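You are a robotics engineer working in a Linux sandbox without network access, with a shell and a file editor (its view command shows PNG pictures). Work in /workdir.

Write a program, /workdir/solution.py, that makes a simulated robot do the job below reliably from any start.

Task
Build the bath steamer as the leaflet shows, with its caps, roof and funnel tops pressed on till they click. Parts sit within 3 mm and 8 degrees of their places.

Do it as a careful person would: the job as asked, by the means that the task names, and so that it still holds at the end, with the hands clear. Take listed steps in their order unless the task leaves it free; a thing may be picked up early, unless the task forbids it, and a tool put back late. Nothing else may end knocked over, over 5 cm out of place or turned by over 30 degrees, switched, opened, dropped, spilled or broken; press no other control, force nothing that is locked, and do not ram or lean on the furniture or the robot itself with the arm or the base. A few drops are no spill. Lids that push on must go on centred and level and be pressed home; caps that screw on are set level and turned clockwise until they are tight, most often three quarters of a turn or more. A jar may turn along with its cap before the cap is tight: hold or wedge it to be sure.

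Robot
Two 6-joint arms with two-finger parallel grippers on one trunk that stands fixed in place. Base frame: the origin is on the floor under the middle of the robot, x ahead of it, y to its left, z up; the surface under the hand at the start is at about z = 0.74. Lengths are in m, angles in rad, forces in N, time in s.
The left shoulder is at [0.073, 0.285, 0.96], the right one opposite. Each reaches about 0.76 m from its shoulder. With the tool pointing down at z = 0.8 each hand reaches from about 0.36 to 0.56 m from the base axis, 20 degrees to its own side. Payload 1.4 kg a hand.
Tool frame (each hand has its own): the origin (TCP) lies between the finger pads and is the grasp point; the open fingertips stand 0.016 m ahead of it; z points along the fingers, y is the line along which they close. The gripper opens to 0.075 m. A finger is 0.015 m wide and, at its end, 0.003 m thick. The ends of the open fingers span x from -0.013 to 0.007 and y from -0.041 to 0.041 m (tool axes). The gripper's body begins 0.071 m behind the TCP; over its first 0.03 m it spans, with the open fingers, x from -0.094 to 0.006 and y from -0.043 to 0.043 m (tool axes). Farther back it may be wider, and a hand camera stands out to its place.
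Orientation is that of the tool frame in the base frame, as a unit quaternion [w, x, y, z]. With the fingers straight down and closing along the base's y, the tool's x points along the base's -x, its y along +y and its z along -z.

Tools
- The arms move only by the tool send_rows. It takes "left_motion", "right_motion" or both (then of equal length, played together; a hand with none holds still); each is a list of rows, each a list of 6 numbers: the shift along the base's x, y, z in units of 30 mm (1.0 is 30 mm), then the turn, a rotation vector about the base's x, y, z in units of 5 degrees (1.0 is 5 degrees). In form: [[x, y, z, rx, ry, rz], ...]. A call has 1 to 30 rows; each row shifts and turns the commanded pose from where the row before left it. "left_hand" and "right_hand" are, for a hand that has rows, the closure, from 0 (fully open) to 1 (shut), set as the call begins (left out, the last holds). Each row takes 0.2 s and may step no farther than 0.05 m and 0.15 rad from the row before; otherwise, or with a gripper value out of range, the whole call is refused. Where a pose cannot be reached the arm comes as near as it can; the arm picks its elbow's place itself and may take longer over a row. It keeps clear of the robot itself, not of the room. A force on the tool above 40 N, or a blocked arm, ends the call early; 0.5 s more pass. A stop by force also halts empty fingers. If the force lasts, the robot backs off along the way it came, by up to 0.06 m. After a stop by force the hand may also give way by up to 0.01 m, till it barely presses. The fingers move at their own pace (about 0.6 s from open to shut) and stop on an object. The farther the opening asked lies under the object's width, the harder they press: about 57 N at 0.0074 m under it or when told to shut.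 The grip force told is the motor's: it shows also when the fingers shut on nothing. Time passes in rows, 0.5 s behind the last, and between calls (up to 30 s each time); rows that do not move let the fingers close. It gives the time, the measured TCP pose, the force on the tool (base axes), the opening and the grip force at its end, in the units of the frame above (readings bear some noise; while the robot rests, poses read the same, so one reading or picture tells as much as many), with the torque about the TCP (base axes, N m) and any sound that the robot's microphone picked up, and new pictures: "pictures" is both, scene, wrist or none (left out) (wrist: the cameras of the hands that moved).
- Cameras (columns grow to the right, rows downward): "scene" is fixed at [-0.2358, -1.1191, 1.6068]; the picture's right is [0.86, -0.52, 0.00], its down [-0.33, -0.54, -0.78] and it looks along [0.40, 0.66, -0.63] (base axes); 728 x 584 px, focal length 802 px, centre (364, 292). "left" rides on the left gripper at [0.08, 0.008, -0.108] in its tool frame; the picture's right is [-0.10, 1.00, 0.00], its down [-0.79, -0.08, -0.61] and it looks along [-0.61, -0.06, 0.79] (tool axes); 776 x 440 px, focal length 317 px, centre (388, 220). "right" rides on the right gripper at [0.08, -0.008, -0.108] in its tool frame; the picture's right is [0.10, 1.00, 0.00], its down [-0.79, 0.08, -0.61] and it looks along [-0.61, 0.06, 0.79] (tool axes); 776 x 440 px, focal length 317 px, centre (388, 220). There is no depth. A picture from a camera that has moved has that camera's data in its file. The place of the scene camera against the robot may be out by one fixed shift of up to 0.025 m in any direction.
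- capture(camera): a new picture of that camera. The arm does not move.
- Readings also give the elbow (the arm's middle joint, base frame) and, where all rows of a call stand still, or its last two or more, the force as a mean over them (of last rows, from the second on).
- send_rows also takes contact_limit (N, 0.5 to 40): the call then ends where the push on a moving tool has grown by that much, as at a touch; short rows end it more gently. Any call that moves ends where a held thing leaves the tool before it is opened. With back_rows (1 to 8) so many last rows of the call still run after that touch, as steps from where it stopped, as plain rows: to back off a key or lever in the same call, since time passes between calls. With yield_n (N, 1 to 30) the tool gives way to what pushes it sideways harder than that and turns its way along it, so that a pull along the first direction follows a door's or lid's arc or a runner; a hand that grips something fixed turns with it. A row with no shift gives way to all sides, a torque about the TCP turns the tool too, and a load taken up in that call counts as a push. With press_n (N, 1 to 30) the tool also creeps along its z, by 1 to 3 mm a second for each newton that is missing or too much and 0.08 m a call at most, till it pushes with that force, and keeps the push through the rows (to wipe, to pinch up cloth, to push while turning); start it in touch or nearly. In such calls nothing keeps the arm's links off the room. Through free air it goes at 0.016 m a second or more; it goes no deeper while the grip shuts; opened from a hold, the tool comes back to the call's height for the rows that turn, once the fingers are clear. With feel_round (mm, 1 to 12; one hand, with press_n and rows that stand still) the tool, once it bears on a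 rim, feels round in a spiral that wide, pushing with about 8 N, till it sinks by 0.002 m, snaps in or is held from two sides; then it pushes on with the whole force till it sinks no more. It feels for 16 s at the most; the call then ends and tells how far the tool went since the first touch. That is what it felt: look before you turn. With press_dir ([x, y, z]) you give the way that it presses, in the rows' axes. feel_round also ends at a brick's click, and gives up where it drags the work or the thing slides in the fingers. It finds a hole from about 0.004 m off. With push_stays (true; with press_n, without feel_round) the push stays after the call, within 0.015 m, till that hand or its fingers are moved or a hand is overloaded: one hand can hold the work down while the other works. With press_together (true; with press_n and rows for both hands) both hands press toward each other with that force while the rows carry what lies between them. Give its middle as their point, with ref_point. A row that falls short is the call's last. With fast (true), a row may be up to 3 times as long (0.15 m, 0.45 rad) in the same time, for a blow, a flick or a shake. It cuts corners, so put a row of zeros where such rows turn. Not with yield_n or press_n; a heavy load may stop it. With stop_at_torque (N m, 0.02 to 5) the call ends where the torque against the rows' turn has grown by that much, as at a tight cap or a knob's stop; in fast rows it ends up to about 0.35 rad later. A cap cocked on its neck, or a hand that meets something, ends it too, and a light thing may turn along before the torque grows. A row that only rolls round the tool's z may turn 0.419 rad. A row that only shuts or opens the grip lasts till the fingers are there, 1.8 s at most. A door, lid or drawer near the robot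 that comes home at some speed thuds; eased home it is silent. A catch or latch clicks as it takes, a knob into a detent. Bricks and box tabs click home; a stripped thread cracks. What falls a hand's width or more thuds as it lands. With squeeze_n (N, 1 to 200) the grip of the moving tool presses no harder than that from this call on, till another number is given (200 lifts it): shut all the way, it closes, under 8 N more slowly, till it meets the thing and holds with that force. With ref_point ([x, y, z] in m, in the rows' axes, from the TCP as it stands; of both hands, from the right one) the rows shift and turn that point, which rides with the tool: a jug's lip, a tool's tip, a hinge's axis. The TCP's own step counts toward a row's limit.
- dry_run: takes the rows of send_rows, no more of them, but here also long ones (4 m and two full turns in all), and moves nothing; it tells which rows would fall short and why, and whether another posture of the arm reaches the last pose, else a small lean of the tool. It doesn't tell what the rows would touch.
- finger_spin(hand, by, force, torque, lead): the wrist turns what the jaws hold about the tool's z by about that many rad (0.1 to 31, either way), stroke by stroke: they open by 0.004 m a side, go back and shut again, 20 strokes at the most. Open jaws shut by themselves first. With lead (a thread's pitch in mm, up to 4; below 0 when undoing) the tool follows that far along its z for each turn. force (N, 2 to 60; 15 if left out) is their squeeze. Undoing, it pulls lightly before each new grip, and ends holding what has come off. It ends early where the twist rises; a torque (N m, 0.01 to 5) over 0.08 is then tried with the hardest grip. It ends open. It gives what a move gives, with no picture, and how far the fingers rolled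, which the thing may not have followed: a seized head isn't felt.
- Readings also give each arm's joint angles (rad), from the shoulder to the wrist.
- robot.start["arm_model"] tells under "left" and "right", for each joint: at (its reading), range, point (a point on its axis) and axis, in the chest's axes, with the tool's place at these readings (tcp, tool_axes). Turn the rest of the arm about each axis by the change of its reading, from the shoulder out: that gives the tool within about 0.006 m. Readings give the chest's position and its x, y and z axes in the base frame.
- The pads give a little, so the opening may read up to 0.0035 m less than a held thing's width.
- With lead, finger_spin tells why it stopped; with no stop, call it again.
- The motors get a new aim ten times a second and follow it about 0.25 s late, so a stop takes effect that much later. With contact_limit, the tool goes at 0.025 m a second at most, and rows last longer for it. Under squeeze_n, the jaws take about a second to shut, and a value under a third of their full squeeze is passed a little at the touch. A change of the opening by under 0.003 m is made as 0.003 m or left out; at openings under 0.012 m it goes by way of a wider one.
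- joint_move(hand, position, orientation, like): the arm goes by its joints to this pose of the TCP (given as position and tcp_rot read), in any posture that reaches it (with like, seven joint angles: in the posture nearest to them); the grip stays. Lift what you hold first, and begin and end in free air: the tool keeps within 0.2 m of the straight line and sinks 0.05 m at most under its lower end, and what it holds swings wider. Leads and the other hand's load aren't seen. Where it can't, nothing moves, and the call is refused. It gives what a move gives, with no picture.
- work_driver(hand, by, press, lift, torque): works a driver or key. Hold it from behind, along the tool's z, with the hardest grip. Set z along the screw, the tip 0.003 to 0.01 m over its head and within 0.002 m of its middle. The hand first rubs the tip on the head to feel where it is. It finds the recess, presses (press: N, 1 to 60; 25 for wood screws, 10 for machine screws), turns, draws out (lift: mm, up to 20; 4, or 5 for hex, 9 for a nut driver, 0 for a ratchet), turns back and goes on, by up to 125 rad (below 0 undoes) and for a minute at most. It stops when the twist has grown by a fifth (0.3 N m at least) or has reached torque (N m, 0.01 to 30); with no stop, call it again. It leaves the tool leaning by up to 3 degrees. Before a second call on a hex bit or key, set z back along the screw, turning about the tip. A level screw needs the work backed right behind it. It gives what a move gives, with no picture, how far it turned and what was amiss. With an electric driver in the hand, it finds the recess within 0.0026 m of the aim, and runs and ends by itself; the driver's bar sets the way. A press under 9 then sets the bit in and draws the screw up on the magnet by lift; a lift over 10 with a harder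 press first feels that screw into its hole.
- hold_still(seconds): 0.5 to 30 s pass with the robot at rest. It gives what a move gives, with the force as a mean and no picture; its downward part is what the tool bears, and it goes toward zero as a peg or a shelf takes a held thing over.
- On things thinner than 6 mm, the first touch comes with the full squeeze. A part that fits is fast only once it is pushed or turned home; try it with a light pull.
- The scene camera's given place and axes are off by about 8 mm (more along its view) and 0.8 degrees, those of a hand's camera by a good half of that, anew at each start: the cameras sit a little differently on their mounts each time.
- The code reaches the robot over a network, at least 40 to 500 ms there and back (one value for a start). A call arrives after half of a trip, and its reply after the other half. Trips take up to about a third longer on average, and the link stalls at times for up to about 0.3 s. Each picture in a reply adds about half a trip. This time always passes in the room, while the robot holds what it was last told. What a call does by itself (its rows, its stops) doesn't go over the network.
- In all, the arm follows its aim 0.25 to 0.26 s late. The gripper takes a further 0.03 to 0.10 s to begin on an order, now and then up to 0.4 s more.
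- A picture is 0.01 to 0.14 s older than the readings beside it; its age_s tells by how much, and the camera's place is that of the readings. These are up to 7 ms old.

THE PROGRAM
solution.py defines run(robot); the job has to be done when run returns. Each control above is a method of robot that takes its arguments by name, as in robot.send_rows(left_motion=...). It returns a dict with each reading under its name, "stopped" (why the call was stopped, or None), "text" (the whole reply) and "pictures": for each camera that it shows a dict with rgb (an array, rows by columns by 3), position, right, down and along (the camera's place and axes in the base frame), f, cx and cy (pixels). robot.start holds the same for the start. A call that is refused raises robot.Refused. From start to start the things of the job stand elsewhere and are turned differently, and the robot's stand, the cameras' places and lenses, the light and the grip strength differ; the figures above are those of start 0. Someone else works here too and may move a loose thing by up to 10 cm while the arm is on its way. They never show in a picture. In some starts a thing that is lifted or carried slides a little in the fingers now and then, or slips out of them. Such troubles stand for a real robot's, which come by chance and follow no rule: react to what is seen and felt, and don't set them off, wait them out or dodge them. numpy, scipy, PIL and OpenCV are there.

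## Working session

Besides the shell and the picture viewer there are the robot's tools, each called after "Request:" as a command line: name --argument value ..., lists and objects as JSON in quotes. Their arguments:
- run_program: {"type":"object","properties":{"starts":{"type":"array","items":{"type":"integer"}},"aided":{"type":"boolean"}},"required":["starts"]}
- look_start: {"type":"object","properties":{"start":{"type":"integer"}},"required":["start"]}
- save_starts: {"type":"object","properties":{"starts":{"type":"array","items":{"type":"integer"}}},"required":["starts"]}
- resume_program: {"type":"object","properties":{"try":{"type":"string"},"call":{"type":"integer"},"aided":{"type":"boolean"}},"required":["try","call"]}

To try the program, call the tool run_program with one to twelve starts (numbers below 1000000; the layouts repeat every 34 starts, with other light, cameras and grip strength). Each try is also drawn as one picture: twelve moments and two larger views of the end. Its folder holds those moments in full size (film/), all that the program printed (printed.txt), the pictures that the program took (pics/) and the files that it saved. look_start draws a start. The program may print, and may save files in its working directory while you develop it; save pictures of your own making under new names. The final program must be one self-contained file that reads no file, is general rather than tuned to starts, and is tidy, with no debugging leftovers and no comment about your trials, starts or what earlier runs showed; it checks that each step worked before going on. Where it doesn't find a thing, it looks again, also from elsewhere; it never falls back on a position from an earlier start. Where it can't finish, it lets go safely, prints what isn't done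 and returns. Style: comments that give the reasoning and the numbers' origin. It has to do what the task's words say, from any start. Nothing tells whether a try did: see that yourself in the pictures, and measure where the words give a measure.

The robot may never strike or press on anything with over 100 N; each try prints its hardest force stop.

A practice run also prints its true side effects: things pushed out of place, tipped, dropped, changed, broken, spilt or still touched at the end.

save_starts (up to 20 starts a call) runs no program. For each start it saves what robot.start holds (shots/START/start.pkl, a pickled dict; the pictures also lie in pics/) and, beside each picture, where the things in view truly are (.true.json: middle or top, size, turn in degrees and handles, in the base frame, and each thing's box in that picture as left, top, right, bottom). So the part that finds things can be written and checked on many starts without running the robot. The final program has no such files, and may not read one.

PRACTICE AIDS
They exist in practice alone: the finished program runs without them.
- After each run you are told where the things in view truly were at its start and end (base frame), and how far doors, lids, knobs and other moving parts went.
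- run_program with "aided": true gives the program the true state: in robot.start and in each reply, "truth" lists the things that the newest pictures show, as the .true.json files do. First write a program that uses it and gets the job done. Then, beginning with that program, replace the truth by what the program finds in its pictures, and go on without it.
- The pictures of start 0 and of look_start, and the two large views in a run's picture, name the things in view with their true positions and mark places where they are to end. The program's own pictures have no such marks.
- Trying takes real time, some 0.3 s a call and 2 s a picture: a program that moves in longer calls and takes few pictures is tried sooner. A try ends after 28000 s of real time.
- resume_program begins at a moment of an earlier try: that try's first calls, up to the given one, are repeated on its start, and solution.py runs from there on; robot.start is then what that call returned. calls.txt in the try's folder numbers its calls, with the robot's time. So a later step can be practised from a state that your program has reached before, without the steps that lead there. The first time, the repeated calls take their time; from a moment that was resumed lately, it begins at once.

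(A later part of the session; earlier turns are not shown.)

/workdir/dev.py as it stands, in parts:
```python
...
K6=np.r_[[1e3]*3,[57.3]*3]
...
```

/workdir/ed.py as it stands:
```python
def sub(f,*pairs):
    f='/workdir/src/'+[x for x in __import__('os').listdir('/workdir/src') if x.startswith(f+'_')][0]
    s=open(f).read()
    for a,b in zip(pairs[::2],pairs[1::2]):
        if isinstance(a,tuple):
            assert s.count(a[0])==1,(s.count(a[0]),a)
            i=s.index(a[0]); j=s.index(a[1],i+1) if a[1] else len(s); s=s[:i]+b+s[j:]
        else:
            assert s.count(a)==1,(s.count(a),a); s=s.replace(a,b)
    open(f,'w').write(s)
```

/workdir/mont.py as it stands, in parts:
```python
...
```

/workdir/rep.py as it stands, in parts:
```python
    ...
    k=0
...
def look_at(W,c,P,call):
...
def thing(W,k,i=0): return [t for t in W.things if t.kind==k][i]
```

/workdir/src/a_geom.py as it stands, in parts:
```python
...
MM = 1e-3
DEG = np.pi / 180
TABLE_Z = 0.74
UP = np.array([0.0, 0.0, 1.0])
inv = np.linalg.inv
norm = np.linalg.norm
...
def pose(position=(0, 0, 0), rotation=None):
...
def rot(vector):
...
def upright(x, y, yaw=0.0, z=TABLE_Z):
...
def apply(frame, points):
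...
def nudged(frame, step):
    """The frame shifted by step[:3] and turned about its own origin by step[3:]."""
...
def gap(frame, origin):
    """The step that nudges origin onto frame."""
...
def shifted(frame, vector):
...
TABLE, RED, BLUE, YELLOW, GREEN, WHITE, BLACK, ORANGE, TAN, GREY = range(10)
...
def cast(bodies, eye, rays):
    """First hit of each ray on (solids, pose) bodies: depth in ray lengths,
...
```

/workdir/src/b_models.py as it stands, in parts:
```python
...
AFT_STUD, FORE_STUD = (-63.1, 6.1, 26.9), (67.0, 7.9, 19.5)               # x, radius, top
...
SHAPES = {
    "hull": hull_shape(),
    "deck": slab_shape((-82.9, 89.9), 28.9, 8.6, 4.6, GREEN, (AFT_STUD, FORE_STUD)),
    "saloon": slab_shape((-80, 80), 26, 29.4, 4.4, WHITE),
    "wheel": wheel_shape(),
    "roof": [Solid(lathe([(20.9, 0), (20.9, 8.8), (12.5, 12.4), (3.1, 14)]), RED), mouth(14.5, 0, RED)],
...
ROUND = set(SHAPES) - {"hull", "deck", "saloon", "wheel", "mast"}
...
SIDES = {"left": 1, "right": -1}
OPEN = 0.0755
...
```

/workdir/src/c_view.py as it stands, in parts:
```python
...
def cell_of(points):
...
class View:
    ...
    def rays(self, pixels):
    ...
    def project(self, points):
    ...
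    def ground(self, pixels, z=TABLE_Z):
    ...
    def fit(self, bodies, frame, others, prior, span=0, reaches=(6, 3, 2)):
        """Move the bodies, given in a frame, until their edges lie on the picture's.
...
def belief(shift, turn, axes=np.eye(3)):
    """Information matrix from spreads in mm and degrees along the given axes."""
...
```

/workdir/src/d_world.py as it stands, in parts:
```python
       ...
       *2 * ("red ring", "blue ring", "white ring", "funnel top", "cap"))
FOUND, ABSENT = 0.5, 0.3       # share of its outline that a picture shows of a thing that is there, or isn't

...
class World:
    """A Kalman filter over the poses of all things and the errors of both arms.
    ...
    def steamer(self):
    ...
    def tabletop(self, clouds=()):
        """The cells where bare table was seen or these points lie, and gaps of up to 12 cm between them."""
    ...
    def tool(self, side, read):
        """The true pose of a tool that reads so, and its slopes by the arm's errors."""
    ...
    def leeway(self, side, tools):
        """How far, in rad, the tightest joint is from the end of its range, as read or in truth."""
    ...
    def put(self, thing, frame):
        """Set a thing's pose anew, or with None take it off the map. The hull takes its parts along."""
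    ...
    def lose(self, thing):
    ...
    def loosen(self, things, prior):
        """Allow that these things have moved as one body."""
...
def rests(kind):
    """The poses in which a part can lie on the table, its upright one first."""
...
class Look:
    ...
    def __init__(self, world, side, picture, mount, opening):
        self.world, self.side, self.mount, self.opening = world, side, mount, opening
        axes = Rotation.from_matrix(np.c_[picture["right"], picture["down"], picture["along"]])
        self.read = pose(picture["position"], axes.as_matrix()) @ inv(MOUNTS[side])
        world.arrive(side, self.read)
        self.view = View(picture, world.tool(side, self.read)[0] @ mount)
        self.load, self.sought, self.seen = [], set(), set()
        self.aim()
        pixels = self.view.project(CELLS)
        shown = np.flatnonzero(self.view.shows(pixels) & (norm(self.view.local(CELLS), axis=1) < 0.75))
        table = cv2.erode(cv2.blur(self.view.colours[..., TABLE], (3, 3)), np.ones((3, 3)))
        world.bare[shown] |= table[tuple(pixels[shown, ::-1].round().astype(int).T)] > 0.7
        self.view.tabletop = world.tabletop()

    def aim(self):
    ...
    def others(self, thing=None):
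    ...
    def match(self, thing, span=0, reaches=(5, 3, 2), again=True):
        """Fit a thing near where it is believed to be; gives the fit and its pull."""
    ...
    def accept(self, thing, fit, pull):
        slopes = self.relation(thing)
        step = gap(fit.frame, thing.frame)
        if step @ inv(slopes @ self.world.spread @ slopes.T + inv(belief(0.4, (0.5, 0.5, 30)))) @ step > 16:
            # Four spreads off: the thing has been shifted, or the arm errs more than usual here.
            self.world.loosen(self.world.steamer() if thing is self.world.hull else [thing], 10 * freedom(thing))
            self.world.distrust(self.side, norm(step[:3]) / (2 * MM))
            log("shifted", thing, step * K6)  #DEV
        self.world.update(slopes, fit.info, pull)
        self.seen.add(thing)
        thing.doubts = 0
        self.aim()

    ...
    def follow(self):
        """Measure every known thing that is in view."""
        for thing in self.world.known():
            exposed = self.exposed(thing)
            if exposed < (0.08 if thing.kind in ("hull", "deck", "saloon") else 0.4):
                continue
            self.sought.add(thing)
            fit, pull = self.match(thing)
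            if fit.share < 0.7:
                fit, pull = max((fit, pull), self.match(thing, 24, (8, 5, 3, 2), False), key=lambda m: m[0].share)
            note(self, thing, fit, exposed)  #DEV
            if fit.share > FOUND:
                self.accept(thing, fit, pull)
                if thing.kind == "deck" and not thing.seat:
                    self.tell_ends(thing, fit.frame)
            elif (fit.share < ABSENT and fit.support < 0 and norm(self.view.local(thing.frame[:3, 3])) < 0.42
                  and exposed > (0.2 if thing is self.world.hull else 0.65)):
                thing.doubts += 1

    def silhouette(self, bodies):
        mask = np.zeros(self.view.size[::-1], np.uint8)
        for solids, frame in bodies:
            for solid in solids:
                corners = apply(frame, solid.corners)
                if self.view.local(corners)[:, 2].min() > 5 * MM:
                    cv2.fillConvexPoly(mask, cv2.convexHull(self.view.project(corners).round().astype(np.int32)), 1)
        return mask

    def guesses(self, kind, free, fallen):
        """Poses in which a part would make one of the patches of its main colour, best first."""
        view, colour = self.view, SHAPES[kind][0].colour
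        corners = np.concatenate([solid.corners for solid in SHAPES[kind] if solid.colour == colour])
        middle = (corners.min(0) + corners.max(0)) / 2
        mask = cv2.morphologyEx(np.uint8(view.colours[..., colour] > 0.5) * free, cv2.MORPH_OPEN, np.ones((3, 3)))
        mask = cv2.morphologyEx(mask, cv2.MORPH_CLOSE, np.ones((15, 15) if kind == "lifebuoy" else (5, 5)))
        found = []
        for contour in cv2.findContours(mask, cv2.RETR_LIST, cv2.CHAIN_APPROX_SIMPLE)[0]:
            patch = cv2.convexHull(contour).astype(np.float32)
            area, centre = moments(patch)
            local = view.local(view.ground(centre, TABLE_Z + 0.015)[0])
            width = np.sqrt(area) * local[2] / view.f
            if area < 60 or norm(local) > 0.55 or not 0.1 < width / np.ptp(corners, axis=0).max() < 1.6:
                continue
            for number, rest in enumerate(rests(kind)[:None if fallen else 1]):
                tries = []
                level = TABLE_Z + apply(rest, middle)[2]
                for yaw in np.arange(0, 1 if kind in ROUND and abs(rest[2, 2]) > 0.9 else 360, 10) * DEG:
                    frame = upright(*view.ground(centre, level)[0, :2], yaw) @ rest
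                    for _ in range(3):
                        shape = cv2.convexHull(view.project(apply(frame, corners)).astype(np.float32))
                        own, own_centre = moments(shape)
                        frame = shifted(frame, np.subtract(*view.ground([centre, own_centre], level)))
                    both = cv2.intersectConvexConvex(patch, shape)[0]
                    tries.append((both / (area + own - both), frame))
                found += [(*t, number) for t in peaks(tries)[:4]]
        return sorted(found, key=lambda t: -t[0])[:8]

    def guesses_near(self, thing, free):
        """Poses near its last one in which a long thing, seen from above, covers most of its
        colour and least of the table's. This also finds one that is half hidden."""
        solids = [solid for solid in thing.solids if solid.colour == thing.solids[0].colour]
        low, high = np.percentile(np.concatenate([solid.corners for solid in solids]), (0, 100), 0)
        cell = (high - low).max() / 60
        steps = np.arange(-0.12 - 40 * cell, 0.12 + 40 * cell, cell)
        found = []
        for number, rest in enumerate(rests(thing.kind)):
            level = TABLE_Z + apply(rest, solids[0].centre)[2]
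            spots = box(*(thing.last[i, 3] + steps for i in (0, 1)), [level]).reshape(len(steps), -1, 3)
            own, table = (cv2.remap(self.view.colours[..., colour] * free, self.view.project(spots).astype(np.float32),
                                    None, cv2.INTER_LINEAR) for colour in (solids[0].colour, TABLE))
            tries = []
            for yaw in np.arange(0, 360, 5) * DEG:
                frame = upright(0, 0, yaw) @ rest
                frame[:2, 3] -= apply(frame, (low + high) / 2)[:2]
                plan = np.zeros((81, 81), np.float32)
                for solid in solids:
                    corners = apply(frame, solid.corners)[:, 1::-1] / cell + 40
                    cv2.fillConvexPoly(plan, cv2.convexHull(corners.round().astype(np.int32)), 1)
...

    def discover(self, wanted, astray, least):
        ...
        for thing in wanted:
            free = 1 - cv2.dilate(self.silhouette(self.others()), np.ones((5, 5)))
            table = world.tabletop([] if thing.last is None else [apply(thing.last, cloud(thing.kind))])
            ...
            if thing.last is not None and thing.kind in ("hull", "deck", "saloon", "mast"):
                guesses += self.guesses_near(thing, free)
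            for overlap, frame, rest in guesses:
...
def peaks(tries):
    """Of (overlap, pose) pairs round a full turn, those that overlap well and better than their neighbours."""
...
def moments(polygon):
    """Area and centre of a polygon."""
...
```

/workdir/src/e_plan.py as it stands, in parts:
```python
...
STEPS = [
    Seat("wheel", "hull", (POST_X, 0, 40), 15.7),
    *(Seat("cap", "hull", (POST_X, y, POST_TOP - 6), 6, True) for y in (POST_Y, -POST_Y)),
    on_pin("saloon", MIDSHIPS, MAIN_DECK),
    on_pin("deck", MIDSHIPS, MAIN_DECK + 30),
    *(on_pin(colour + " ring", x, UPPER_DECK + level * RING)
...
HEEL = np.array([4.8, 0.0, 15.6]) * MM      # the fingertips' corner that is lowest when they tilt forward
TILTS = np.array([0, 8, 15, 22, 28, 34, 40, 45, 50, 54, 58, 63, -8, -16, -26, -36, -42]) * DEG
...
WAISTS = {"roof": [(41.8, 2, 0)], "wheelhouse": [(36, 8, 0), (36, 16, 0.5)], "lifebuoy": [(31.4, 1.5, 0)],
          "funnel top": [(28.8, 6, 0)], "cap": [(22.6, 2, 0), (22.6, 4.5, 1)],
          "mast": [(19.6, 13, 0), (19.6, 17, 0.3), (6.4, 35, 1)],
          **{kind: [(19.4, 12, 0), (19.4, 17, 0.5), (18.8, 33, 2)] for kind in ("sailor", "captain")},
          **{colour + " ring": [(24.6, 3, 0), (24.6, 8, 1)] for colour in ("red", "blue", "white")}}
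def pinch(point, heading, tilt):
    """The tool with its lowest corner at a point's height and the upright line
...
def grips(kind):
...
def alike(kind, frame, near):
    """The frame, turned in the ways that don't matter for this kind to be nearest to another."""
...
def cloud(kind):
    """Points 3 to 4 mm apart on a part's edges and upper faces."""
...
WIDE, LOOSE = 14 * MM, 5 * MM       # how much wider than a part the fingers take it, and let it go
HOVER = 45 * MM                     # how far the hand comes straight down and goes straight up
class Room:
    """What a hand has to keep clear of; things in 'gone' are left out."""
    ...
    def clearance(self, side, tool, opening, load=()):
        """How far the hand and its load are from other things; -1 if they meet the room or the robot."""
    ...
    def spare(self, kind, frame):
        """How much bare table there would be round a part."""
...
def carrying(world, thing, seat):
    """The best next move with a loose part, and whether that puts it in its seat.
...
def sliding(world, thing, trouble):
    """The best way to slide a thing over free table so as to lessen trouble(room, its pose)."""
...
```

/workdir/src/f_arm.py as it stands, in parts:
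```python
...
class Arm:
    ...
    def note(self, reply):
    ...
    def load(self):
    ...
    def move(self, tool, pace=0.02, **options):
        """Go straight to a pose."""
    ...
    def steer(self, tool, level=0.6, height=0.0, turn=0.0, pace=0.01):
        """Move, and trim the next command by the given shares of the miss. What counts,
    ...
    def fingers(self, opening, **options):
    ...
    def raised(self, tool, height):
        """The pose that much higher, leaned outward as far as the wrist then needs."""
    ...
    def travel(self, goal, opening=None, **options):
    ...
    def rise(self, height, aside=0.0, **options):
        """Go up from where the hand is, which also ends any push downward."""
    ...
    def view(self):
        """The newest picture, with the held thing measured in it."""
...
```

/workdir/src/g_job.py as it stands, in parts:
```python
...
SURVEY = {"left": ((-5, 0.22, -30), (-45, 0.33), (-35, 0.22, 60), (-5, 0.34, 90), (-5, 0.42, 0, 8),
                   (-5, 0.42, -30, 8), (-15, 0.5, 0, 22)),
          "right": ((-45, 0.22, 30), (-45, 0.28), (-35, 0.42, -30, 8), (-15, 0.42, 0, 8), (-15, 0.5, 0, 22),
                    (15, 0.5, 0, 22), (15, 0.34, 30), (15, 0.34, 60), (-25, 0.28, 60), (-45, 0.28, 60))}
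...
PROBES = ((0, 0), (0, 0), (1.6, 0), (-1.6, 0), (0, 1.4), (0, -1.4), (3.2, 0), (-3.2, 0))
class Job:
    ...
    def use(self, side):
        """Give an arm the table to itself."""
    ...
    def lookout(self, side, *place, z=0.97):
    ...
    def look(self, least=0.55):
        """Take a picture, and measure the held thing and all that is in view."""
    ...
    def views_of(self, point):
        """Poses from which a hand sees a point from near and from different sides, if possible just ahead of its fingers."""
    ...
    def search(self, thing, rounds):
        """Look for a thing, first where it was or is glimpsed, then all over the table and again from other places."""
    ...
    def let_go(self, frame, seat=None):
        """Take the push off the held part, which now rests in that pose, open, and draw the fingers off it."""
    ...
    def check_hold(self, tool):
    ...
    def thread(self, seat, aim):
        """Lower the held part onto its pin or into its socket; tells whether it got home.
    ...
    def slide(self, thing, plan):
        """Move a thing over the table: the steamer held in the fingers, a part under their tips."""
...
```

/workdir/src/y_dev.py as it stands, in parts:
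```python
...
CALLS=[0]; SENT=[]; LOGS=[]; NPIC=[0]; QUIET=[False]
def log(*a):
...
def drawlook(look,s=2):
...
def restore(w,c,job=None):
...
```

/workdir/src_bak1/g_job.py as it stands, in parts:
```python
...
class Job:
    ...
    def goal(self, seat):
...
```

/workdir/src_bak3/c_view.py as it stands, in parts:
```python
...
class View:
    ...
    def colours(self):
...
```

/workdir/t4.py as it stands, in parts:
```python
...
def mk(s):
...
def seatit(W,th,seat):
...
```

```bash
cd /workdir && cat > t26.py <<'E'
from rep import *
import dev; dev.log=lambda *a:None
np.set_printoptions(precision=1)
res=[]
for d,kind,hold,c,calls in pickle.load(open(sys.argv[1],'rb')):
    W=World(); c['spread']=c['spread'].astype(float); restore(W,c)
    for p in calls[:3]:
        n=p[2]['n']; look=look_at(W,c,{n:p},n)
        part=look.tool@hold
        axis = part[:3, 1 if kind == "wheel" else 2] * (5 * DEG if kind in ("wheel", "mast") else 0)
        spin = np.r_[np.cross(axis, apply(look.tool, HEEL) - part[:3, 3]), axis]
        body=[(SHAPES[kind], inv(pose(HEEL)) @ hold)]; row=[]; ims=[]
        for slack, span, reaches in ((1, 0, (5, 3, 2)), (4, 24, (10, 6, 4, 3, 2))):
            prior = belief((1.5 * slack, 0.5, 0.7 * slack), (0.5, 0.7 * slack ** 2, 0.5), look.tool[:3, :3])
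            prior = inv(inv(prior) + np.outer(spin, spin))
            f=look.view.fit(body, look.tool @ pose(HEEL), look.others(), prior, span, reaches)
            o=look.view.last[5] if hasattr(look.view,'last') else [[],[],np.zeros(0),np.zeros(0)]
            row.append((f.share,f.support,len(o[0]),int((o[2]!=o[3]).sum()),gap(inv(look.tool) @ f.frame, pose(HEEL)) * K6))
            look.notes=[(kind,f,1,look.view.last)] if hasattr(look.view,'last') else []; ims.append(drawlook(look)[300:680,640:910])
        dd=row[1][4]-row[0][4]
        res.append((d,n,kind,row))
        if (norm(dd[:3])>2 or norm(dd[3:])>4) and (row[1][0]>row[0][0]+.08 or row[1][1]>row[0][1]+5) or row[0][0]<.45:
            cv2.imwrite('/tmp/hh/%s_%d.jpg'%(d[5:].replace('_start','_'),n),np.hstack(ims))
            print(d[5:],n,kind,*['| %.2f %.0f %d %d %s'%r for r in row],flush=True)
pickle.dump(res,open(sys.argv[1]+'r','wb'))
E
mkdir -p /tmp/hh; export OMP_NUM_THREADS=1 OPENBLAS_NUM_THREADS=1; (timeout 570 python3 t26.py /tmp/h1.pkl > /tmp/o1 & timeout 570 python3 t26.py /tmp/h2.pkl > /tmp/o2 ; wait); cat /tmp/o1 /tmp/o2 | sed 's/  */ /g'
```

```text
023_start12 423 mast | 0.44 9 245 190 [ 2. 0.1 0.5 -0.1 1.4 1.2] | 0.85 83 235 181 [ 1.3 -0. 2.4 0.2 1. -0.2]
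023_start12 424 mast | 0.42 6 246 191 [ 2.1 0.1 0.5 -0.2 1.4 1.4] | 0.82 81 240 186 [ 1.3 -0. 2.4 0.2 1. -0.2]
023_start15 470 lifebuoy | 0.00 0 0 0 [-0. 0. -0. 0. -0. 0.] | 0.00 0 0 0 [-0. 0. -0. 0. -0. 0.]
023_start38 159 red ring | 0.91 17 75 42 [ 0.2 0. -0.5 -0. -0. 0. ] | 0.90 25 80 45 [ 2. -0.1 -2.3 -0.1 -6.1 -0. ]
023_start38 160 red ring | 0.90 18 77 44 [ 0.2 0. -0.4 0. 0.1 -0. ] | 0.89 26 82 47 [ 1.9 -0.1 -2.2 -0.1 -6. -0. ]
023_start39 273 white ring | 0.42 10 57 31 [-0. -0.1 0.1 -0. -0.2 0. ] | 0.40 10 57 30 [-0.4 -0.1 0.6 -0.1 -3.3 0. ]
023_start9 478 mast | 0.43 10 162 135 [ 0.5 -0. -0.3 -0.3 -0.1 1. ] | 0.41 8 172 141 [ 1.6 -0.1 -2.1 -0.3 -0.8 0.9]
023_start9 559 captain | 0.45 12 106 91 [-0.4 0. -0.1 -0.1 -0.2 0.1] | 0.50 17 106 93 [ 0.9 0.1 -2.5 -0.1 -2.9 0.1]
024_start18 218 white ring | 0.08 6 27 1 [-0.3 0. -0.1 -0. -0.1 0. ] | 0.19 6 33 2 [ -2. -0. -1.4 0. -20.6 -0. ]
024_start19 449 wheelhouse | 0.74 22 134 78 [-1.2 -0. 0.2 0.2 -0.2 -0.2] | 0.72 29 130 75 [-2.5 0.2 2. 0. -3.2 0. ]
024_start19 450 wheelhouse | 0.70 17 131 74 [-1.2 -0. 0.3 0.2 -0.2 -0.2] | 0.69 25 130 74 [-2.4 0.1 2. 0. -3.2 -0. ]
024_start20 264 blue ring | 0.74 13 76 44 [-0.2 -0.1 -0.6 0. 0.1 0. ] | 0.76 18 80 46 [ 1.7 -0.1 -2.9 0. -5.1 0. ]
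024_start21 593 lifebuoy | 0.00 0 0 0 [ 0. 0. -0. 0. 0. 0.] | 0.00 0 0 0 [ 0. 0. -0. 0. 0. 0.]
024_start24 922 mast | 0.84 50 106 98 [ 1. -0. -0.4 0.4 -0.1 0.9] | 0.83 56 114 105 [ 2.6 -0.1 -1.8 0.2 -4.6 1. ]
024_start25 277 white ring | 0.35 9 29 4 [-0.5 0.2 -0.2 -0. -0.1 -0. ] | 0.76 6 26 10 [-13.2 -0.2 -1.4 -0. 1.6 0. ]
024_start25 278 white ring | 0.34 8 29 4 [-0.5 0.2 -0.2 0. -0.1 -0. ] | 0.30 2 29 4 [ 2.3 0. 0.6 0. 2.8 -0. ]
024_start27 493 captain | 0.50 18 109 94 [-0.3 -0.1 -0.1 -0.1 0.1 0.1] | 0.55 23 111 96 [ 1. 0. -2.6 -0.2 -2.6 0.1]
024_start28 355 wheelhouse | 0.88 23 136 67 [-0.9 0.2 -0.5 -0. -0. -0. ] | 0.74 31 155 87 [-0.4 0. -1.4 -0.2 -7.6 0. ]
024_start28 356 wheelhouse | 0.87 24 140 70 [-0.9 0.2 -0.5 -0. -0. -0. ] | 0.73 30 155 87 [-0.5 0.1 -1.4 -0.1 -7.9 0. ]
```

```bash
cd /tmp/hh && python3 /workdir/mont.py /tmp/m.png 3 1 024_21_593.jpg 023_15_470.jpg 024_18_218.jpg 024_25_277.jpg 023_9_478.jpg 023_39_273.jpg
```

```text
(no output)
```

View /tmp/m.png

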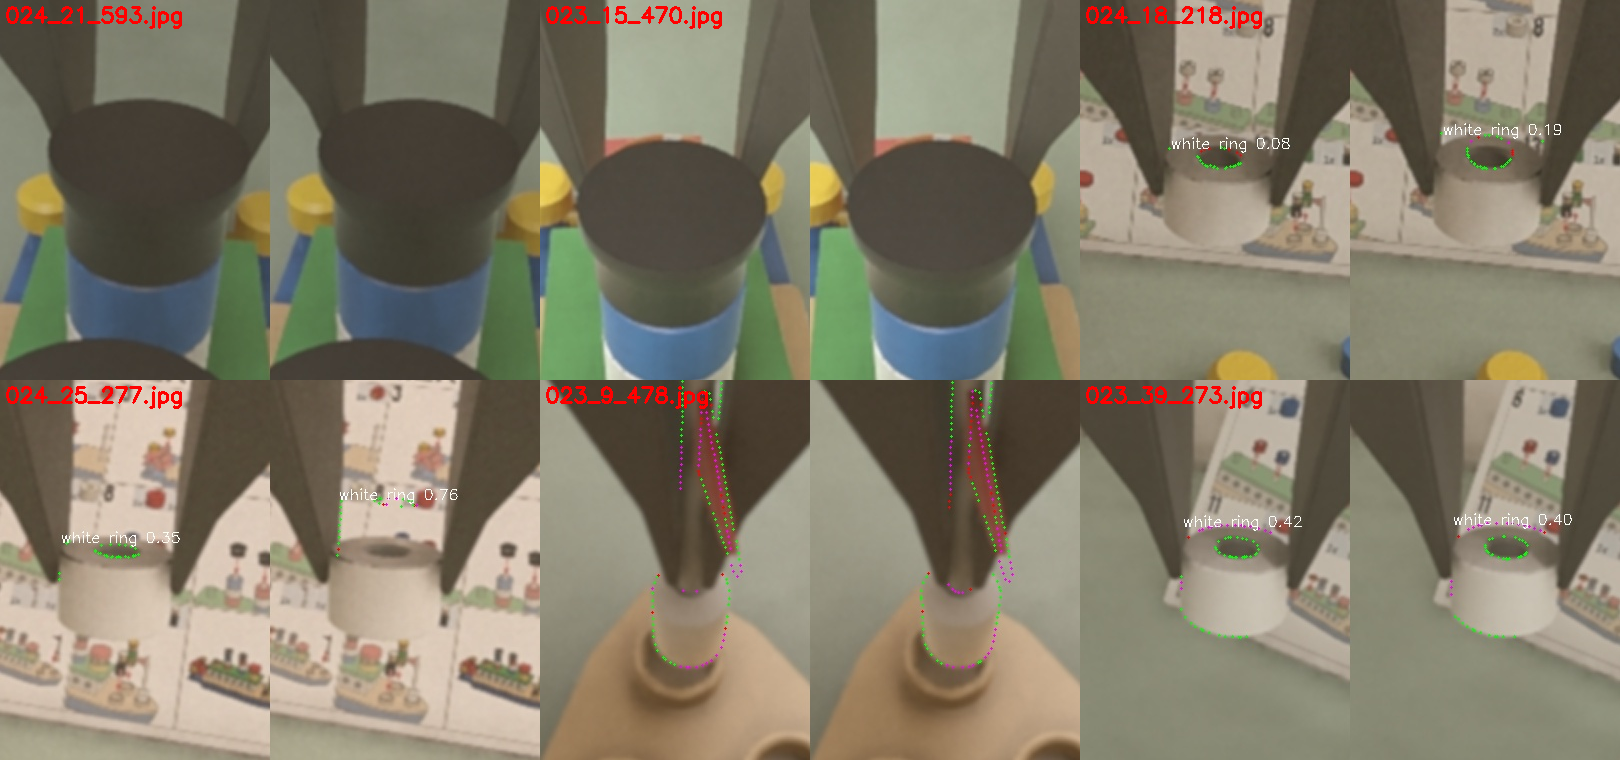

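```bash
cd /workdir && grep -H "slipped" runs/*/log.txt runs/*/printed.txt | cut -c1-120; cat > t27.py <<'E'
from dev import *
import re
np.set_printoptions(precision=0)
for f in sorted(glob.glob('runs/*/log.txt')):
    L=open(f).read().split('\n')
    for i,l in enumerate(L):
        m=re.match(r'TROUBLE (\d+) .*slipped',l)
        if m:
            n=int(m[1]); S={s['n']:s for s in pickle.load(open(f[:-7]+'sent.pkl','rb'))}
            print(f[5:-8],l[8:],[S[k]['read'][:3,3]*1e3 for k in (n-2,n-1,n)],'cmd',S[n]['cmd'][:3,3]*1e3,[x for x in L[i:i+9] if x.startswith('found')][:1],[re.search(r'clock: (\S+)',S[k]['text'])[1] for k in (n-2,n-1,n)])
            print('    ',' '.join(l[:200] for l in S[n]['text'].split('\n') if not l.startswith(('left_','left j','right_','right j','chest','stops so','pict','clock'))))
E
python3 t27.py
```

```text
runs/013_start2/log.txt:TROUBLE 220 the white ring slipped out of the fingers
runs/013_start2/log.txt:TROUBLE 374 the roof slipped out of the fingers
runs/020_start5/log.txt:TROUBLE 456 the lifebuoy slipped out of the fingers
runs/023_start15/log.txt:TROUBLE 114 the saloon slipped out of the fingers
runs/024_start21/log.txt:TROUBLE 135 the cap slipped out of the fingers
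runs/024_start30/log.txt:TROUBLE 51 the cap slipped out of the fingers
013_start2 220 the white ring slipped out of the fingers [array([ 291., -306.,  763.]), array([ 290., -306.,  786.]), array([ 289., -304.,  898.])] cmd [ 363. -237.  934.] ['found white ring 0.85 [ 285.9 -309.4  740. ] 1.00'] ['470.6', '471.9', '473.8']
     stopped in row 5 (right hand): the held thing left the tool; the commanded pose is now the measured one
013_start2 374 the roof slipped out of the fingers [array([275., -17., 760.]), array([274., -18., 783.]), array([273., -23., 924.])] cmd [356. -92. 925.] ['found roof 0.66 [267.5 -24.9 740. ] 1.00'] ['736.6', '738.0', '740.3']
     heard: thud stopped in row 8 (right hand): the held thing left the tool; the commanded pose is now the measured one
020_start5 456 the lifebuoy slipped out of the fingers [array([ 266., -432.,  757.]), array([ 265., -431.,  781.]), array([ 366., -413.,  838.])] cmd [ 524. -221.  910.] ['found lifebuoy 0.80 [ 333.9 -425.8  740. ] 1.00'] ['862.2', '863.4', '865.3']
     stopped in row 7 (right hand): the held thing left the tool; the commanded pose is now the measured one
023_start15 114 the saloon slipped out of the fingers [array([391., 123., 774.]), array([391., 122., 794.]), array([391., 121., 906.])] cmd [ 467. -150.  967.] ['found saloon 0.88 [205.5 293.1 740. ] 1.00'] ['252.8', '254.1', '256.4']
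     heard: thud stopped in row 6 (right hand): the held thing left the tool; the commanded pose is now the measured one
024_start21 135 the cap slipped out of the fingers [array([523., 295., 761.]), array([523., 294., 782.]), array([504.,  98., 864.])] cmd [491.  48. 879.] ['found cap 0.84 [510.1 136.7 740. ] 1.00'] ['258.5', '259.9', '264.1']
     heard: thud stopped in row 17 (left hand): the held thing left the tool; the commanded pose is now the measured one
024_start30 51 the cap slipped out of the fingers [array([434., 115., 758.]), array([434., 115., 758.]), array([434., 116., 780.])] cmd [434. 115. 783.] ['found cap 0.92 [428.7 125.  740. ] 1.00'] ['141.6', '142.7', '144.3']
     stopped in row 3 (left hand): the held thing left the tool; the commanded pose is now the measured one
```

```bash
cd /workdir && cat > /tmp/e.py <<'E'
from ed import sub
# --- world
sub('d',
'''        self.load, self.sought, self.seen = [], set(), set()
''','''        self.load, self.shares, self.seen = [], {}, set()
''',
('''        step = gap(fit.frame, thing.frame)
        if step @''','''            self.world.loosen(self.world.steamer()'''),
'''        step = gap(fit.frame, thing.frame)
        spread = slopes @ self.world.spread @ slopes.T + inv(belief(0.4, (0.5, 0.5, 30)))
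        as_known, if_moved = (pull @ inv(fit.info + inv(spread + more)) @ pull for more in (0, inv(belief((9, 9, 0.1), 0.1))))
        if if_moved - as_known > 16:
            # Four spreads off: the thing has been shifted, or the arm errs more than usual here.
''',
'''            self.sought.add(thing)
''','',
'''            note(self, thing, fit, exposed)  #DEV
''','''            note(self, thing, fit, exposed)  #DEV
            self.shares[thing] = fit.share
''',
'''    def silhouette(self, bodies):''','''    def best_share(self, things):
        """How well the best seen of these things was found; 1 if none of them could be in view."""
        return max((self.shares[thing] for thing in things if thing in self.shares), default=1)

    def silhouette(self, bodies):''',
('''    def guesses(self, kind, free, fallen):''','''    def guesses_near('''),
'''    def patches(self, kind, free):
        """Convex outlines of the patches of a part's main colour."""
        view, colour = self.view, SHAPES[kind][0].colour
        mask = cv2.morphologyEx(np.uint8(view.colours[..., colour] > 0.5) * free, cv2.MORPH_OPEN, np.ones((3, 3)))
        masks = [cv2.morphologyEx(mask, cv2.MORPH_CLOSE, np.ones((15, 15) if kind == "lifebuoy" else (5, 5)))]
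        if colour == WHITE:       # such a patch may run into the leaflet's, so it is also cut where the table ends
            spots = view.ground(np.indices(view.size).T, TABLE_Z + 0.02)
            masks.append(masks[0] * self.world.tabletop()[cell_of(spots)].reshape(mask.shape))
        patches = [cv2.convexHull(contour).astype(np.float32) for mask in masks
                   for contour in cv2.findContours(mask, cv2.RETR_LIST, cv2.CHAIN_APPROX_SIMPLE)[0]]
        return {patch.tobytes(): patch for patch in patches}.values()

    def floor_under(self, pixel, height):
        """The level on which something lies that is seen at this pixel, that high over its foot."""
        eye, ray = self.view.frame[:3, 3] - UP * height, self.view.rays(pixel)
        depth, _, _, normal = cast([(t.solids[:1], t.frame) for t in self.world.known() if t.kind in SLABS], eye, ray)
        return eye[2] + depth[0] * ray[0, 2] if depth[0] < np.inf and normal[0, 2] > 0.9 else TABLE_Z

    def guesses(self, kind, free, fallen):
        """Poses in which a part would make one of the patches, best first."""
        view, found = self.view, []
        corners = np.concatenate([solid.corners for solid in SHAPES[kind] if solid.colour == SHAPES[kind][0].colour])
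        middle = (corners.min(0) + corners.max(0)) / 2
        for patch in self.patches(kind, free):
            area, centre = moments(patch)
            local = view.local(view.ground(centre, TABLE_Z + 0.015)[0])
            width = np.sqrt(area) * local[2] / view.f
            if area < 60 or norm(local) > 0.55 or not 0.1 < width / np.ptp(corners, axis=0).max() < 1.6:
                continue
            for number, rest in enumerate(rests(kind)[:None if fallen else 1]):
                tries, height = [], apply(rest, middle)[2]
                floor = self.floor_under(centre, height) if fallen else TABLE_Z
                for yaw in np.arange(0, 1 if kind in ROUND and abs(rest[2, 2]) > 0.9 else 360, 10) * DEG:
                    frame = upright(*view.ground(centre, floor + height)[0, :2], yaw, floor) @ rest
                    for _ in range(3):
                        shape = cv2.convexHull(view.project(apply(frame, corners)).astype(np.float32))
                        own, own_centre = moments(shape)
                        frame = shifted(frame, np.subtract(*view.ground([centre, own_centre], floor + height)))
                    both = cv2.intersectConvexConvex(patch, shape)[0]
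                    tries.append((both / (area + own - both), frame))
                found += [(*t, number) for t in peaks(tries)[:4]]
        return sorted(found, key=lambda t: -t[0])[:8]

''',
('''            free = 1 - cv2.dilate(self.silhouette(self.others())''','''                guesses += self.guesses_near'''),
'''            known = self.others()
            if thing.last is not None and thing.kind not in SLABS:      # it may have dropped onto a slab
                tops = [SHAPES[kind][0] for kind in SLABS if SHAPES[kind][0].colour != thing.solids[0].colour]
                known = [([solid for solid in solids if solid not in tops and solid is not SHAPES["hull"][1]], frame)
                         for solids, frame in known]
            free = 1 - cv2.dilate(self.silhouette(known), np.ones((5, 5)))
            table = world.tabletop([apply(frame, cloud(other.kind)) for other, frame in (
                (thing, thing.last), (world.hull, world.hull.frame)) if frame is not None])
            tries, guesses = [], self.guesses(thing.kind, free, astray)
            if thing.last is not None and thing.kind in (*SLABS, "mast"):
''',
'''0.08 if thing.kind in ("hull", "deck", "saloon") else''','''0.08 if thing.kind in SLABS else''',
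'''FOUND, ABSENT =''','''SLABS = ("hull", "deck", "saloon")
FOUND, ABSENT =''')
E
echo
```

```text
(no output)
```

```bash
cd /workdir && python3 - <<'E'
s=open('/tmp/e.py').read()
a=s.index("'''            known = self.others()"); b=s.index("            table = world.tabletop([apply(frame")
s=s[:a]+"""'''            dropped = thing.last is not None and thing.kind not in SLABS      # perhaps onto a slab
            floors = [SHAPES[kind][0] for kind in SLABS if dropped and SHAPES[kind][0].colour != thing.solids[0].colour]
            free = self.unexplained(floors)
"""+s[b:]
s+='''
sub('d',("    def silhouette(self, bodies):","    def patches("),
\'\'\'    def unexplained(self, floors):
        """The pixels that show no known solid, other than these."""
        mask = np.ones(self.view.size[::-1], np.uint8)
        shapes = [(solid, apply(frame, solid.corners)) for solids, frame in self.others() for solid in solids]
        for solid, corners in sorted(shapes, key=lambda shape: shape[1][:, 2].max()):
            if self.view.local(corners)[:, 2].min() > 5 * MM:
                outline = cv2.convexHull(self.view.project(corners).round().astype(np.int32))
                cv2.fillConvexPoly(mask, outline, int(solid in floors))
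        return cv2.erode(mask, np.ones((5, 5)))

\'\'\')
# --- arm
sub('f',
"fit = fits[-1] if fits[-1].share > fits[0].share + 0.12 else fits[0]",
"fit = fits[-1] if fits[-1].share > fits[0].share + 0.12 and fits[-1].support > fits[0].support + 8 else fits[0]",
"""                miss = self.steer(shifted(tool, way * height * MM), 0.6, 0.5)
""","""                miss = self.steer(shifted(tool, way * height * MM), 0.6, 0.5)
                if miss[2] > 3 * MM and self.force[2] > idle + TOUCH:
                    raise Trouble(f"the {self.side} hand has come down on something")
""",
"""        for slack in (1, 1.5, 2, 3.5):
""","""        idle = max(self.force[2], 0)
        for slack in (1, 1.5, 2, 3.5):
""",
"class Trouble(Exception):","""TOUCH = 9.0      # N; a rise in force that the joints' friction alone doesn't give


class Trouble(Exception):""")
# --- job
sub('g',
("    def search(self, thing, rounds):","    # ---- handling"),
\'\'\'    def search(self, thing):
        """Look for a thing, first where it was or is glimpsed, then all over the table, each time from other places."""
        swing, twist, z, least = SWEEPS[self.sweeps[thing] % len(SWEEPS)]
        self.sweeps[thing] += 1
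        thing.glimpses, where, near, room = 0, np.array([0.35, 0, 1.0]), [], Room(self.world)
        views = [(side, self.lookout(side, place + (swing, 0, twist, 0), z)) for side in SIDES for place in SURVEY[side]]
        views = [view for view in views if self.world.leeway(*view) > -0.05 and room.clearance(*view, OPEN) > 0]
        while views and thing.frame is None:
            if thing.last is not None and norm(thing.last[:3, 3] - where) > 0.04:
                where, near = thing.last[:3, 3], self.views_of(thing.last[:3, 3])
            views.sort(key=lambda view: norm(view[1][:2, 3] - where[:2]) + 0.15 * (view[0] != self.arm.side))
            side, tool = (near or views).pop(0)
            arm = self.use(side)
            arm.travel(tool, None if arm.held else OPEN, pictures="wrist")
            self.look(least)
        self.sweeps[thing] *= thing.frame is None
        return thing.frame is not None

    def beside(self, tool):
        """A pose 6 cm to one side, from which a held slab doesn't hide the steamer."""
        arm, room = self.arm, Room(self.world)
        tools = [arm.raised(shifted(tool, tool[:3, 1] * aside), 0.02) for aside in (0.06, -0.06)]
        tools = [t for t in tools if room.clearance(arm.side, t, arm.opening, arm.load) > 0.012]
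        return max(tools, key=lambda t: self.world.leeway(arm.side, t), default=arm.raised(tool, 0.05))

    def approach(self, thing, goal, opening=None):
        """Travel to a pose by a thing, making sure on the way and there that it hasn't been moved."""
        world, arm, planned, best = self.world, self.arm, thing.frame, 0
        group = world.steamer() if thing is world.hull else [thing]
        nearby = self.beside(goal()) if arm.held and arm.held.kind in SLABS else arm.raised(goal(), 0.05)
        for there in (False, True):
            arm.travel(goal() if there else nearby, opening, pictures="wrist")
            share = self.look().best_share(group)
            if share < FOUND:
                share = self.look().best_share(group)
            if there and (share < ABSENT or max(best, share) < FOUND) and thing.frame is not None:
                world.lose(thing)
            if thing.frame is None or (
                    abs(gap(alike(thing.kind, thing.frame, planned), planned)) > np.repeat((0.012, 0.2), 3)).any():
                raise Trouble(f"the {thing} isn't where it was")
            if world.hull.frame is None:
                raise Trouble("the hull isn't where it was")
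            best = share % 1

\'\'\',
("SURVEY = {","STANDING = "),
"""SURVEY = {"left": np.array([(-5, 0.22, -30, 0), (-45, 0.33, 0, 0), (-35, 0.22, 60, 0), (-5, 0.34, 90, 0),
                            (-5, 0.42, 0, 8), (-5, 0.42, -30, 8), (-15, 0.5, 0, 22)]),
          "right": np.array([(-45, 0.22, 30, 0), (-45, 0.28, 0, 0), (-35, 0.42, -30, 8), (-15, 0.42, 0, 8),
                             (-15, 0.5, 0, 22), (15, 0.5, 0, 22), (15, 0.34, 30, 0), (15, 0.34, 60, 0),
                             (-25, 0.28, 60, 0), (-45, 0.28, 60, 0)])}
# Searches go by these views with some more swing and twist, at some height, and take less and less as a find.
SWEEPS = ((-8, 0, 0.93, 0.55), (0, 0, 0.97, 0.5), (4, 25, 0.93, 0.45), (-4, -25, 0.93, 0.45))
""",
"""    def lookout(self, side, *place, z=0.97):""","""    def lookout(self, side, place, z=0.97):""",
"self.lookout(side, *place), OPEN","self.lookout(side, place), OPEN",
"        self.resets = collections.Counter()","        self.resets, self.sweeps = collections.Counter(), collections.Counter()",
("            # A thing that has gone astray could","                thing.last = None"),
"""            # A thing that is missing could be in the hand's way, so it is looked for at once.
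            if needed or not self.sweeps[thing]:
                if not self.search(thing) and needed:
                    raise Trouble(f"the {thing} can't be found")
""",
"""        for height in (10, 3, 0, -2, -4, -6):
""","""        idle = arm.force[2]
        for height in (10, 3, 0, -2, -4, -6):
""",
"            if miss[2] > 2 * MM and height < 0:","            if miss[2] > 2 * MM and (height < 0 or arm.force[2] > idle + TOUCH):",
"arm.force[2] > idle + 9","arm.force[2] > idle + TOUCH",
("        self.approach(world.hull, lambda: aim(seat.entry + 12))","        raise Trouble(f\\"the {seat.kind} doesn't go home"),
"""        for offset in PROBES:
            self.approach(world.hull, lambda: aim(seat.entry + 12))
            self.check_hold(aim(0))
            home = self.thread(seat, functools.partial(aim, offset=offset))
            # The steamer stands loose, so every touch may have shifted it a little.
            world.loosen(world.steamer(), belief((1, 1, 0.05), (0.05, 0.05, 0.5)))
            if home and not seat.click:        # no click has told that the steamer is still there
                arm.rise(0, pictures="wrist")
                if self.look().best_share(world.steamer()) < ABSENT or world.hull.frame is None:
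                    raise Trouble("the hull isn't where it was")
            if home:
                return self.let_go(aim(0) @ arm.hold, seat)
            log("  JAM", CALLS[0])  #DEV
            arm.move(aim(seat.entry + 13), 0.008)
""")
'''
open('/tmp/e.py','w').write(s)
E
PYTHONPATH=/workdir python3 /tmp/e.py && grep -n "sought\|silhouette" src/*.py *.py; cat t4.py
```

```text
solution.py:738:        self.load, self.sought, self.seen = [], set(), set()
solution.py:813:            self.sought.add(thing)
solution.py:826:    def silhouette(self, bodies):
solution.py:898:            free = 1 - cv2.dilate(self.silhouette(self.others()), np.ones((5, 5)))
solution.py:1664:            return group & look.sought and not group & look.seen
from dev import *
def tiltof(T): return round(np.arctan2(-T[2,0],-T[2,2])/DEG)
def mk(s):
    W=World(); tr={}
    for f in glob.glob(f'shots/{s}/pics/*.true.json'):
        for t in json.load(open(f))['things']: tr[t['name'],tuple(t['centre'])]=t
    for t in tr.values():
        if t['name'] not in NAMES: continue
        n,T=truepose(t); th=next(x for x in W.things if x.kind==n and x.frame is None); W.put(th,T)
    W.bare[:]=(CELLS[:,1]<max(.42,max(t.frame[1,3] for t in W.known())+.1))&(CELLS[:,0]>min(t.frame[0,3] for t in W.known())-.04)
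    return W
f=lambda p:'%.1f%s%d/%d'%(p.cost,p.side[0],tiltof(p.pick),tiltof(p.place)) if p.cost<np.inf else 'X'
def seatit(W,th,seat):
    F=seat_pose(W,seat); th.seat=seat; th.berth=inv(W.hull.frame)@F; W.put(th,F)
if __name__=='__main__':
  QUIET[0]=True
  for s in map(int,sys.argv[1:]):
    t0=time.time(); W=mk(s); out=[]
    for i,seat in enumerate(STEPS):
        th=next(x for x in W.things if x.kind==seat.kind and not x.seat)
        for k in range(4):
            p=towing(W,STEPS[i:])
            if p.cost<np.inf:
                M=p.place@inv(p.pick); out.append('TOW(%s) %s'%(seat.kind,f(p))+str((gap(M@W.hull.frame,W.hull.frame)*K6)[[0,1,5]].round()))
                W.put(W.hull,M@W.hull.frame)
            if th.frame is None: break
            p,d=carrying(W,th,seat)
            if d and p.cost<np.inf:
                if p.cost>5: out.append(seat.kind+' '+f(p))
                break
            if p.cost<np.inf: out.append('relay %s %s'%(seat.kind,f(p))); th.frame=p.place@inv(p.grip.frame); continue
            b=cheapest(None,[seat_stances(Room(W,[th]),seat)])
            blocked=functools.partial(seat_stances,seat=seat) if b.cost==np.inf else functools.partial(Stances,kind=th.kind,frame=th.frame,holds=grips(th.kind))
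            o,p=clearing(W,th,blocked)
            if o: out.append('CLEAR %s for %s %s'%(o,th,f(p))); o.frame=p.place@inv(p.grip.frame); continue
            if b.cost==np.inf: out.append('NOACCESS %s'%th); break
            p=fetching(W,th); out.append('FETCH %s %s'%(th,f(p)))
            if p.cost==np.inf: break
            M=p.place@inv(p.pick); out[-1]+=str((gap(M@th.frame,th.frame)*K6)[[0,1,5]].round()); th.frame=M@th.frame
        seatit(W,th,seat)
    print(s,'%.0fs'%(time.time()-t0),'; '.join(out),flush=True)
```

```bash
cd /workdir && cat > /tmp/e.py <<'E'
from ed import sub
sub('g',
"        world, arm, planned, best = self.world, self.arm, thing.frame, 0","        world, arm, planned, sighted = self.world, self.arm, thing.frame, False",
"            if there and (share < ABSENT or max(best, share) < FOUND) and thing.frame is not None:",
"            if there and share < (ABSENT if sighted else FOUND) and thing.frame is not None:",
"            best = share % 1\n","            sighted = FOUND < share < 1\n",
"if needed or not self.sweeps[thing]:","if needed or thing.last is not None or not self.sweeps[thing]:",
"plan.grip.width) > 4 * MM","plan.grip.width) > 5.5 * MM",
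"frame=thing.frame, holds=grips(thing.kind)))","frame=thing.frame, holds=holds_on(thing)))",
("    def slide(self, thing, plan):","    # ---- the order"),
'''    def slide(self, thing, plan):
        """Move a thing over the table, held in the fingers or pressed under their tips."""
        (self.reach if plan.grip.pressed else self.grasp)(thing, plan)
        arm, first, down, idle = self.arm, self.arm.tool, np.zeros(3), self.arm.force[2]
        # Friction lifts a hand that is drawn in, so it is aimed well below what it touches.
        while plan.grip.pressed and down[2] > -0.024 and arm.force[2] < idle + TOUCH:
            down -= UP * 3 * MM
            arm.steer(shifted(first, down), 0.5, turn=0.6)
            log("  press", gap(arm.tool, first) * K6, arm.force)  #DEV
        step, start, level = gap(*(tool @ inv(plan.grip.frame) for tool in (plan.place, plan.pick))), thing.frame, arm.tool[2, 3]
        for share in np.linspace(0, 1, 3 + int(norm(step[:3]) / 0.015))[1:]:
            end = nudged(start, step * share)
            arm.move(shifted(end @ inv(start) @ first, down), 0.006)
            log("  slid", gap(arm.tool, end @ inv(start) @ first) * K6, arm.force)  #DEV
            if arm.tool[2, 3] < level - 6 * MM:       # the tips have slid off
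                break
        votes = thing.votes
        self.world.put(thing, end)
        thing.votes, arm.trim[:] = votes, 0
        if not plan.grip.pressed:
            arm.fingers(plan.grip.width + WIDE)
        arm.rise(HOVER, pictures="wrist")
        if thing not in self.look().seen and thing.frame is not None:
            self.world.lose(thing)

''')
sub('d',
('''    over, aside, along = ''','''    corners = np.concatenate([solid.corners for solid in SHAPES[kind] if not'''),
'''    over, aside, along = rot((np.pi, 0, 0)), rot((np.pi / 2, 0, 0)), rot((0, np.pi / 2, 0))
    turns = {"deck": (), "hull": (), "wheel": (), "saloon": (aside,), "funnel top": (over, rot((0, 81 * DEG, 0))),
             **dict.fromkeys(("roof", "cap", "wheelhouse"), (over, along)),
             "mast": [along @ rot(UP * roll * DEG) for roll in (-100, -60, -20, 20, 60, 100)]}.get(kind, (along,))
''',
('''def freedom(thing):''','''class Look:'''),
'''def freedom(thing):
    """What is known of a thing just from its being in its seat or on the table.
    The wheel and a lying mast also roll, and the mast may rest on its tip or not."""
    axle = thing.frame[:3, 1 if thing.kind == "wheel" else 2]
    rolls = thing.kind in ("wheel", "mast") and abs(axle[2]) < 0.5
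    rocks = 10 if rolls and thing.kind == "mast" else 1
    axes = np.c_[np.cross(axle, UP), axle, UP] if rolls else np.eye(3)
    if thing.seat:
        return belief(0.6, (0.3, 8 if rolls else 0.3, 1 if thing.kind in ("wheel", *SLABS) else 5), axes)
    return belief((30, 30, 0.3 * rocks ** 0.5), (0.3 * rocks, 8 if rolls else 0.3, 15), axes)


''')
sub('e',
'''Grip = collections.namedtuple("Grip", "frame width cost")       # frame: the tool's, in the part's
''','''# frame: the tool's, in the part's; pressed: whether the fingertips only bear on the part.
Grip = collections.namedtuple("Grip", "frame width cost pressed", defaults=(False,))
''',
'''def way_out(kind, tool, width):''','''def holds_on(thing):
    """The grips on a loose part. A round one that has fallen over can also be taken as it lies, to be turned."""
    kind, frame = thing.kind, thing.frame
    if kind not in WAISTS or frame[2, 2] > 0.9:
        return grips(kind)
    width, height, _ = WAISTS[kind][0]
    waist, heading = apply(frame, UP * (height + 4) * MM) - UP * 4 * MM, np.arctan2(frame[1, 2], frame[0, 2])
    return grips(kind) + [Grip(inv(frame) @ pinch(waist, heading + turn, tilt), width * MM, 0)
                          for turn in (0, np.pi) for tilt in TILTS]


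def way_out(kind, tool, width):''',
"thing.kind, grips(thing.kind)\n    first, last","thing.kind, holds_on(thing)\n    first, last",
'''        if rest[2, 2] > 0.9:       # a part on its head is first laid on its side
            last = min(stops, key=lambda stop: -room.spare(kind, stop.frame))
''','''        if rest[2, 2] > 0.9:       # it can't be stood up at once, so it is first laid so that it can
            last = max(stops, key=lambda stop: np.isfinite(stop.least).sum())
''',
('''def handles(world, thing):''','''    tilts, headings'''),
'''def handles(world, thing):
    """Holds for sliding a thing over the table. The steamer is gripped by an empty socket or by its wheel and
    the deck by a stud. Otherwise the fingertips just press on a part, best with their corners in its two holes."""
''',
('''    top = {"saloon": 29.4''','''def sliding('''),
'''    top = {"saloon": 29.4, "deck": 8.6}.get(thing.kind, cloud(thing.kind)[:, 2].max() / MM)
    along, apart = {"saloon": ((0, -50, 50), 47), "deck": ((0, -25, 25), 47)}.get(thing.kind, ((0,), 16))
    places = [(x, apart * MM - WIDE, True) for x in along]
    places += [(x, 2 * radius * MM, False) for x, radius, _ in (AFT_STUD, FORE_STUD) if thing.kind == "deck"]
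    return [Grip(pinch(np.array([x, 0, top + 3]) * MM, heading, tilt), width,
                 6 * pressed * (x != 0 or abs(np.cos(heading)) > 0.1), pressed)
            for x, width, pressed in places for heading in headings for tilt in tilts]


''',
'''            best = min(best, plan._replace(cost=cost + 0.3 * plan.cost), key=lambda plan: plan.cost)
''','''            if cost + 0.3 * plan.cost < best.cost and all(
                    room.clearance(plan.side, nudged(plan.pick, gap(plan.place, plan.pick) * share), OPEN) > 3 * MM
                    for share in (0.2, 0.4, 0.6, 0.8)):
                best = plan._replace(cost=cost + 0.3 * plan.cost)
''',
"            room, holds = Room(world, [thing]), grips(thing.kind)","            room, holds = Room(world, [thing]), holds_on(thing)")
E
PYTHONPATH=/workdir python3 /tmp/e.py && cat > t28.py <<'E'
from t4 import *
QUIET[0]=True
rng=np.random.default_rng(int(sys.argv[1]))
for n in range(int(sys.argv[2])):
    s=rng.integers(34); W=mk(s); i=rng.choice([1,5,11,13,14,15,15,17,18]); seat=STEPS[i]
    for e in STEPS[:i]: seatit(W,next(x for x in W.things if x.kind==e.kind and not x.seat),e)
    th=next(x for x in W.things if x.kind==seat.kind and not x.seat)
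    if th.frame is None: continue
    R=rests(th.kind); r=rng.integers(1,len(R)) if th.kind!='mast' else rng.choice([1,6])
    room=Room(W,[th])
    for k in range(50):
        F=upright(*(th.frame[:2,3]+rng.normal(0,.03,2)),rng.uniform(0,6.28))@R[r]
        if room.spare(th.kind,F)>.015: break
    th.frame=F; out=[]; t0=time.time()
    for k in range(5):
        p,d=carrying(W,th,seat); out.append(f(p))
        if d or p.cost==np.inf: break
        th.frame=p.place@inv(p.grip.frame); out[-1]+='>%.0f'%th.frame[2,2]
    print(s,th,'%.0f'%F[2,2],(F[:2,3]*1e3).round(),round(np.arctan2(F[1,2],F[0,2])/DEG),'%.0fs'%(time.time()-t0),'; '.join(out),flush=True)
E
export OMP_NUM_THREADS=1 OPENBLAS_NUM_THREADS=1; (timeout 500 python3 t28.py 1 25 > /tmp/o1 2>&1 & timeout 500 python3 t28.py 2 25 > /tmp/o2 2>&1; wait); cat /tmp/o1 /tmp/o2
```

```text
Traceback (most recent call last):
  File "/workdir/t28.py", line 16, in <module>
    p,d=carrying(W,th,seat); out.append(f(p))
        ~~~~~~~~^^^^^^^^^^^
  File "/workdir/src/e_plan.py", line 339, in carrying
    direct = cheapest(first, [last])
  File "/workdir/src/e_plan.py", line 283, in cheapest
    legs = [least + end.least for end in (first, last) if end] or [least]
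            ~~~~~~^~~~~~~~~~~
ValueError: operands could not be broadcast together with shapes (1,2,51) (2,85) 
Traceback (most recent call last):
  File "/workdir/t28.py", line 16, in <module>
    p,d=carrying(W,th,seat); out.append(f(p))
        ~~~~~~~~^^^^^^^^^^^
  File "/workdir/src/e_plan.py", line 339, in carrying
    direct = cheapest(first, [last])
  File "/workdir/src/e_plan.py", line 283, in cheapest
    legs = [least + end.least for end in (first, last) if end] or [least]
            ~~~~~~^~~~~~~~~~~
ValueError: operands could not be broadcast together with shapes (1,2,51) (2,85) 
```

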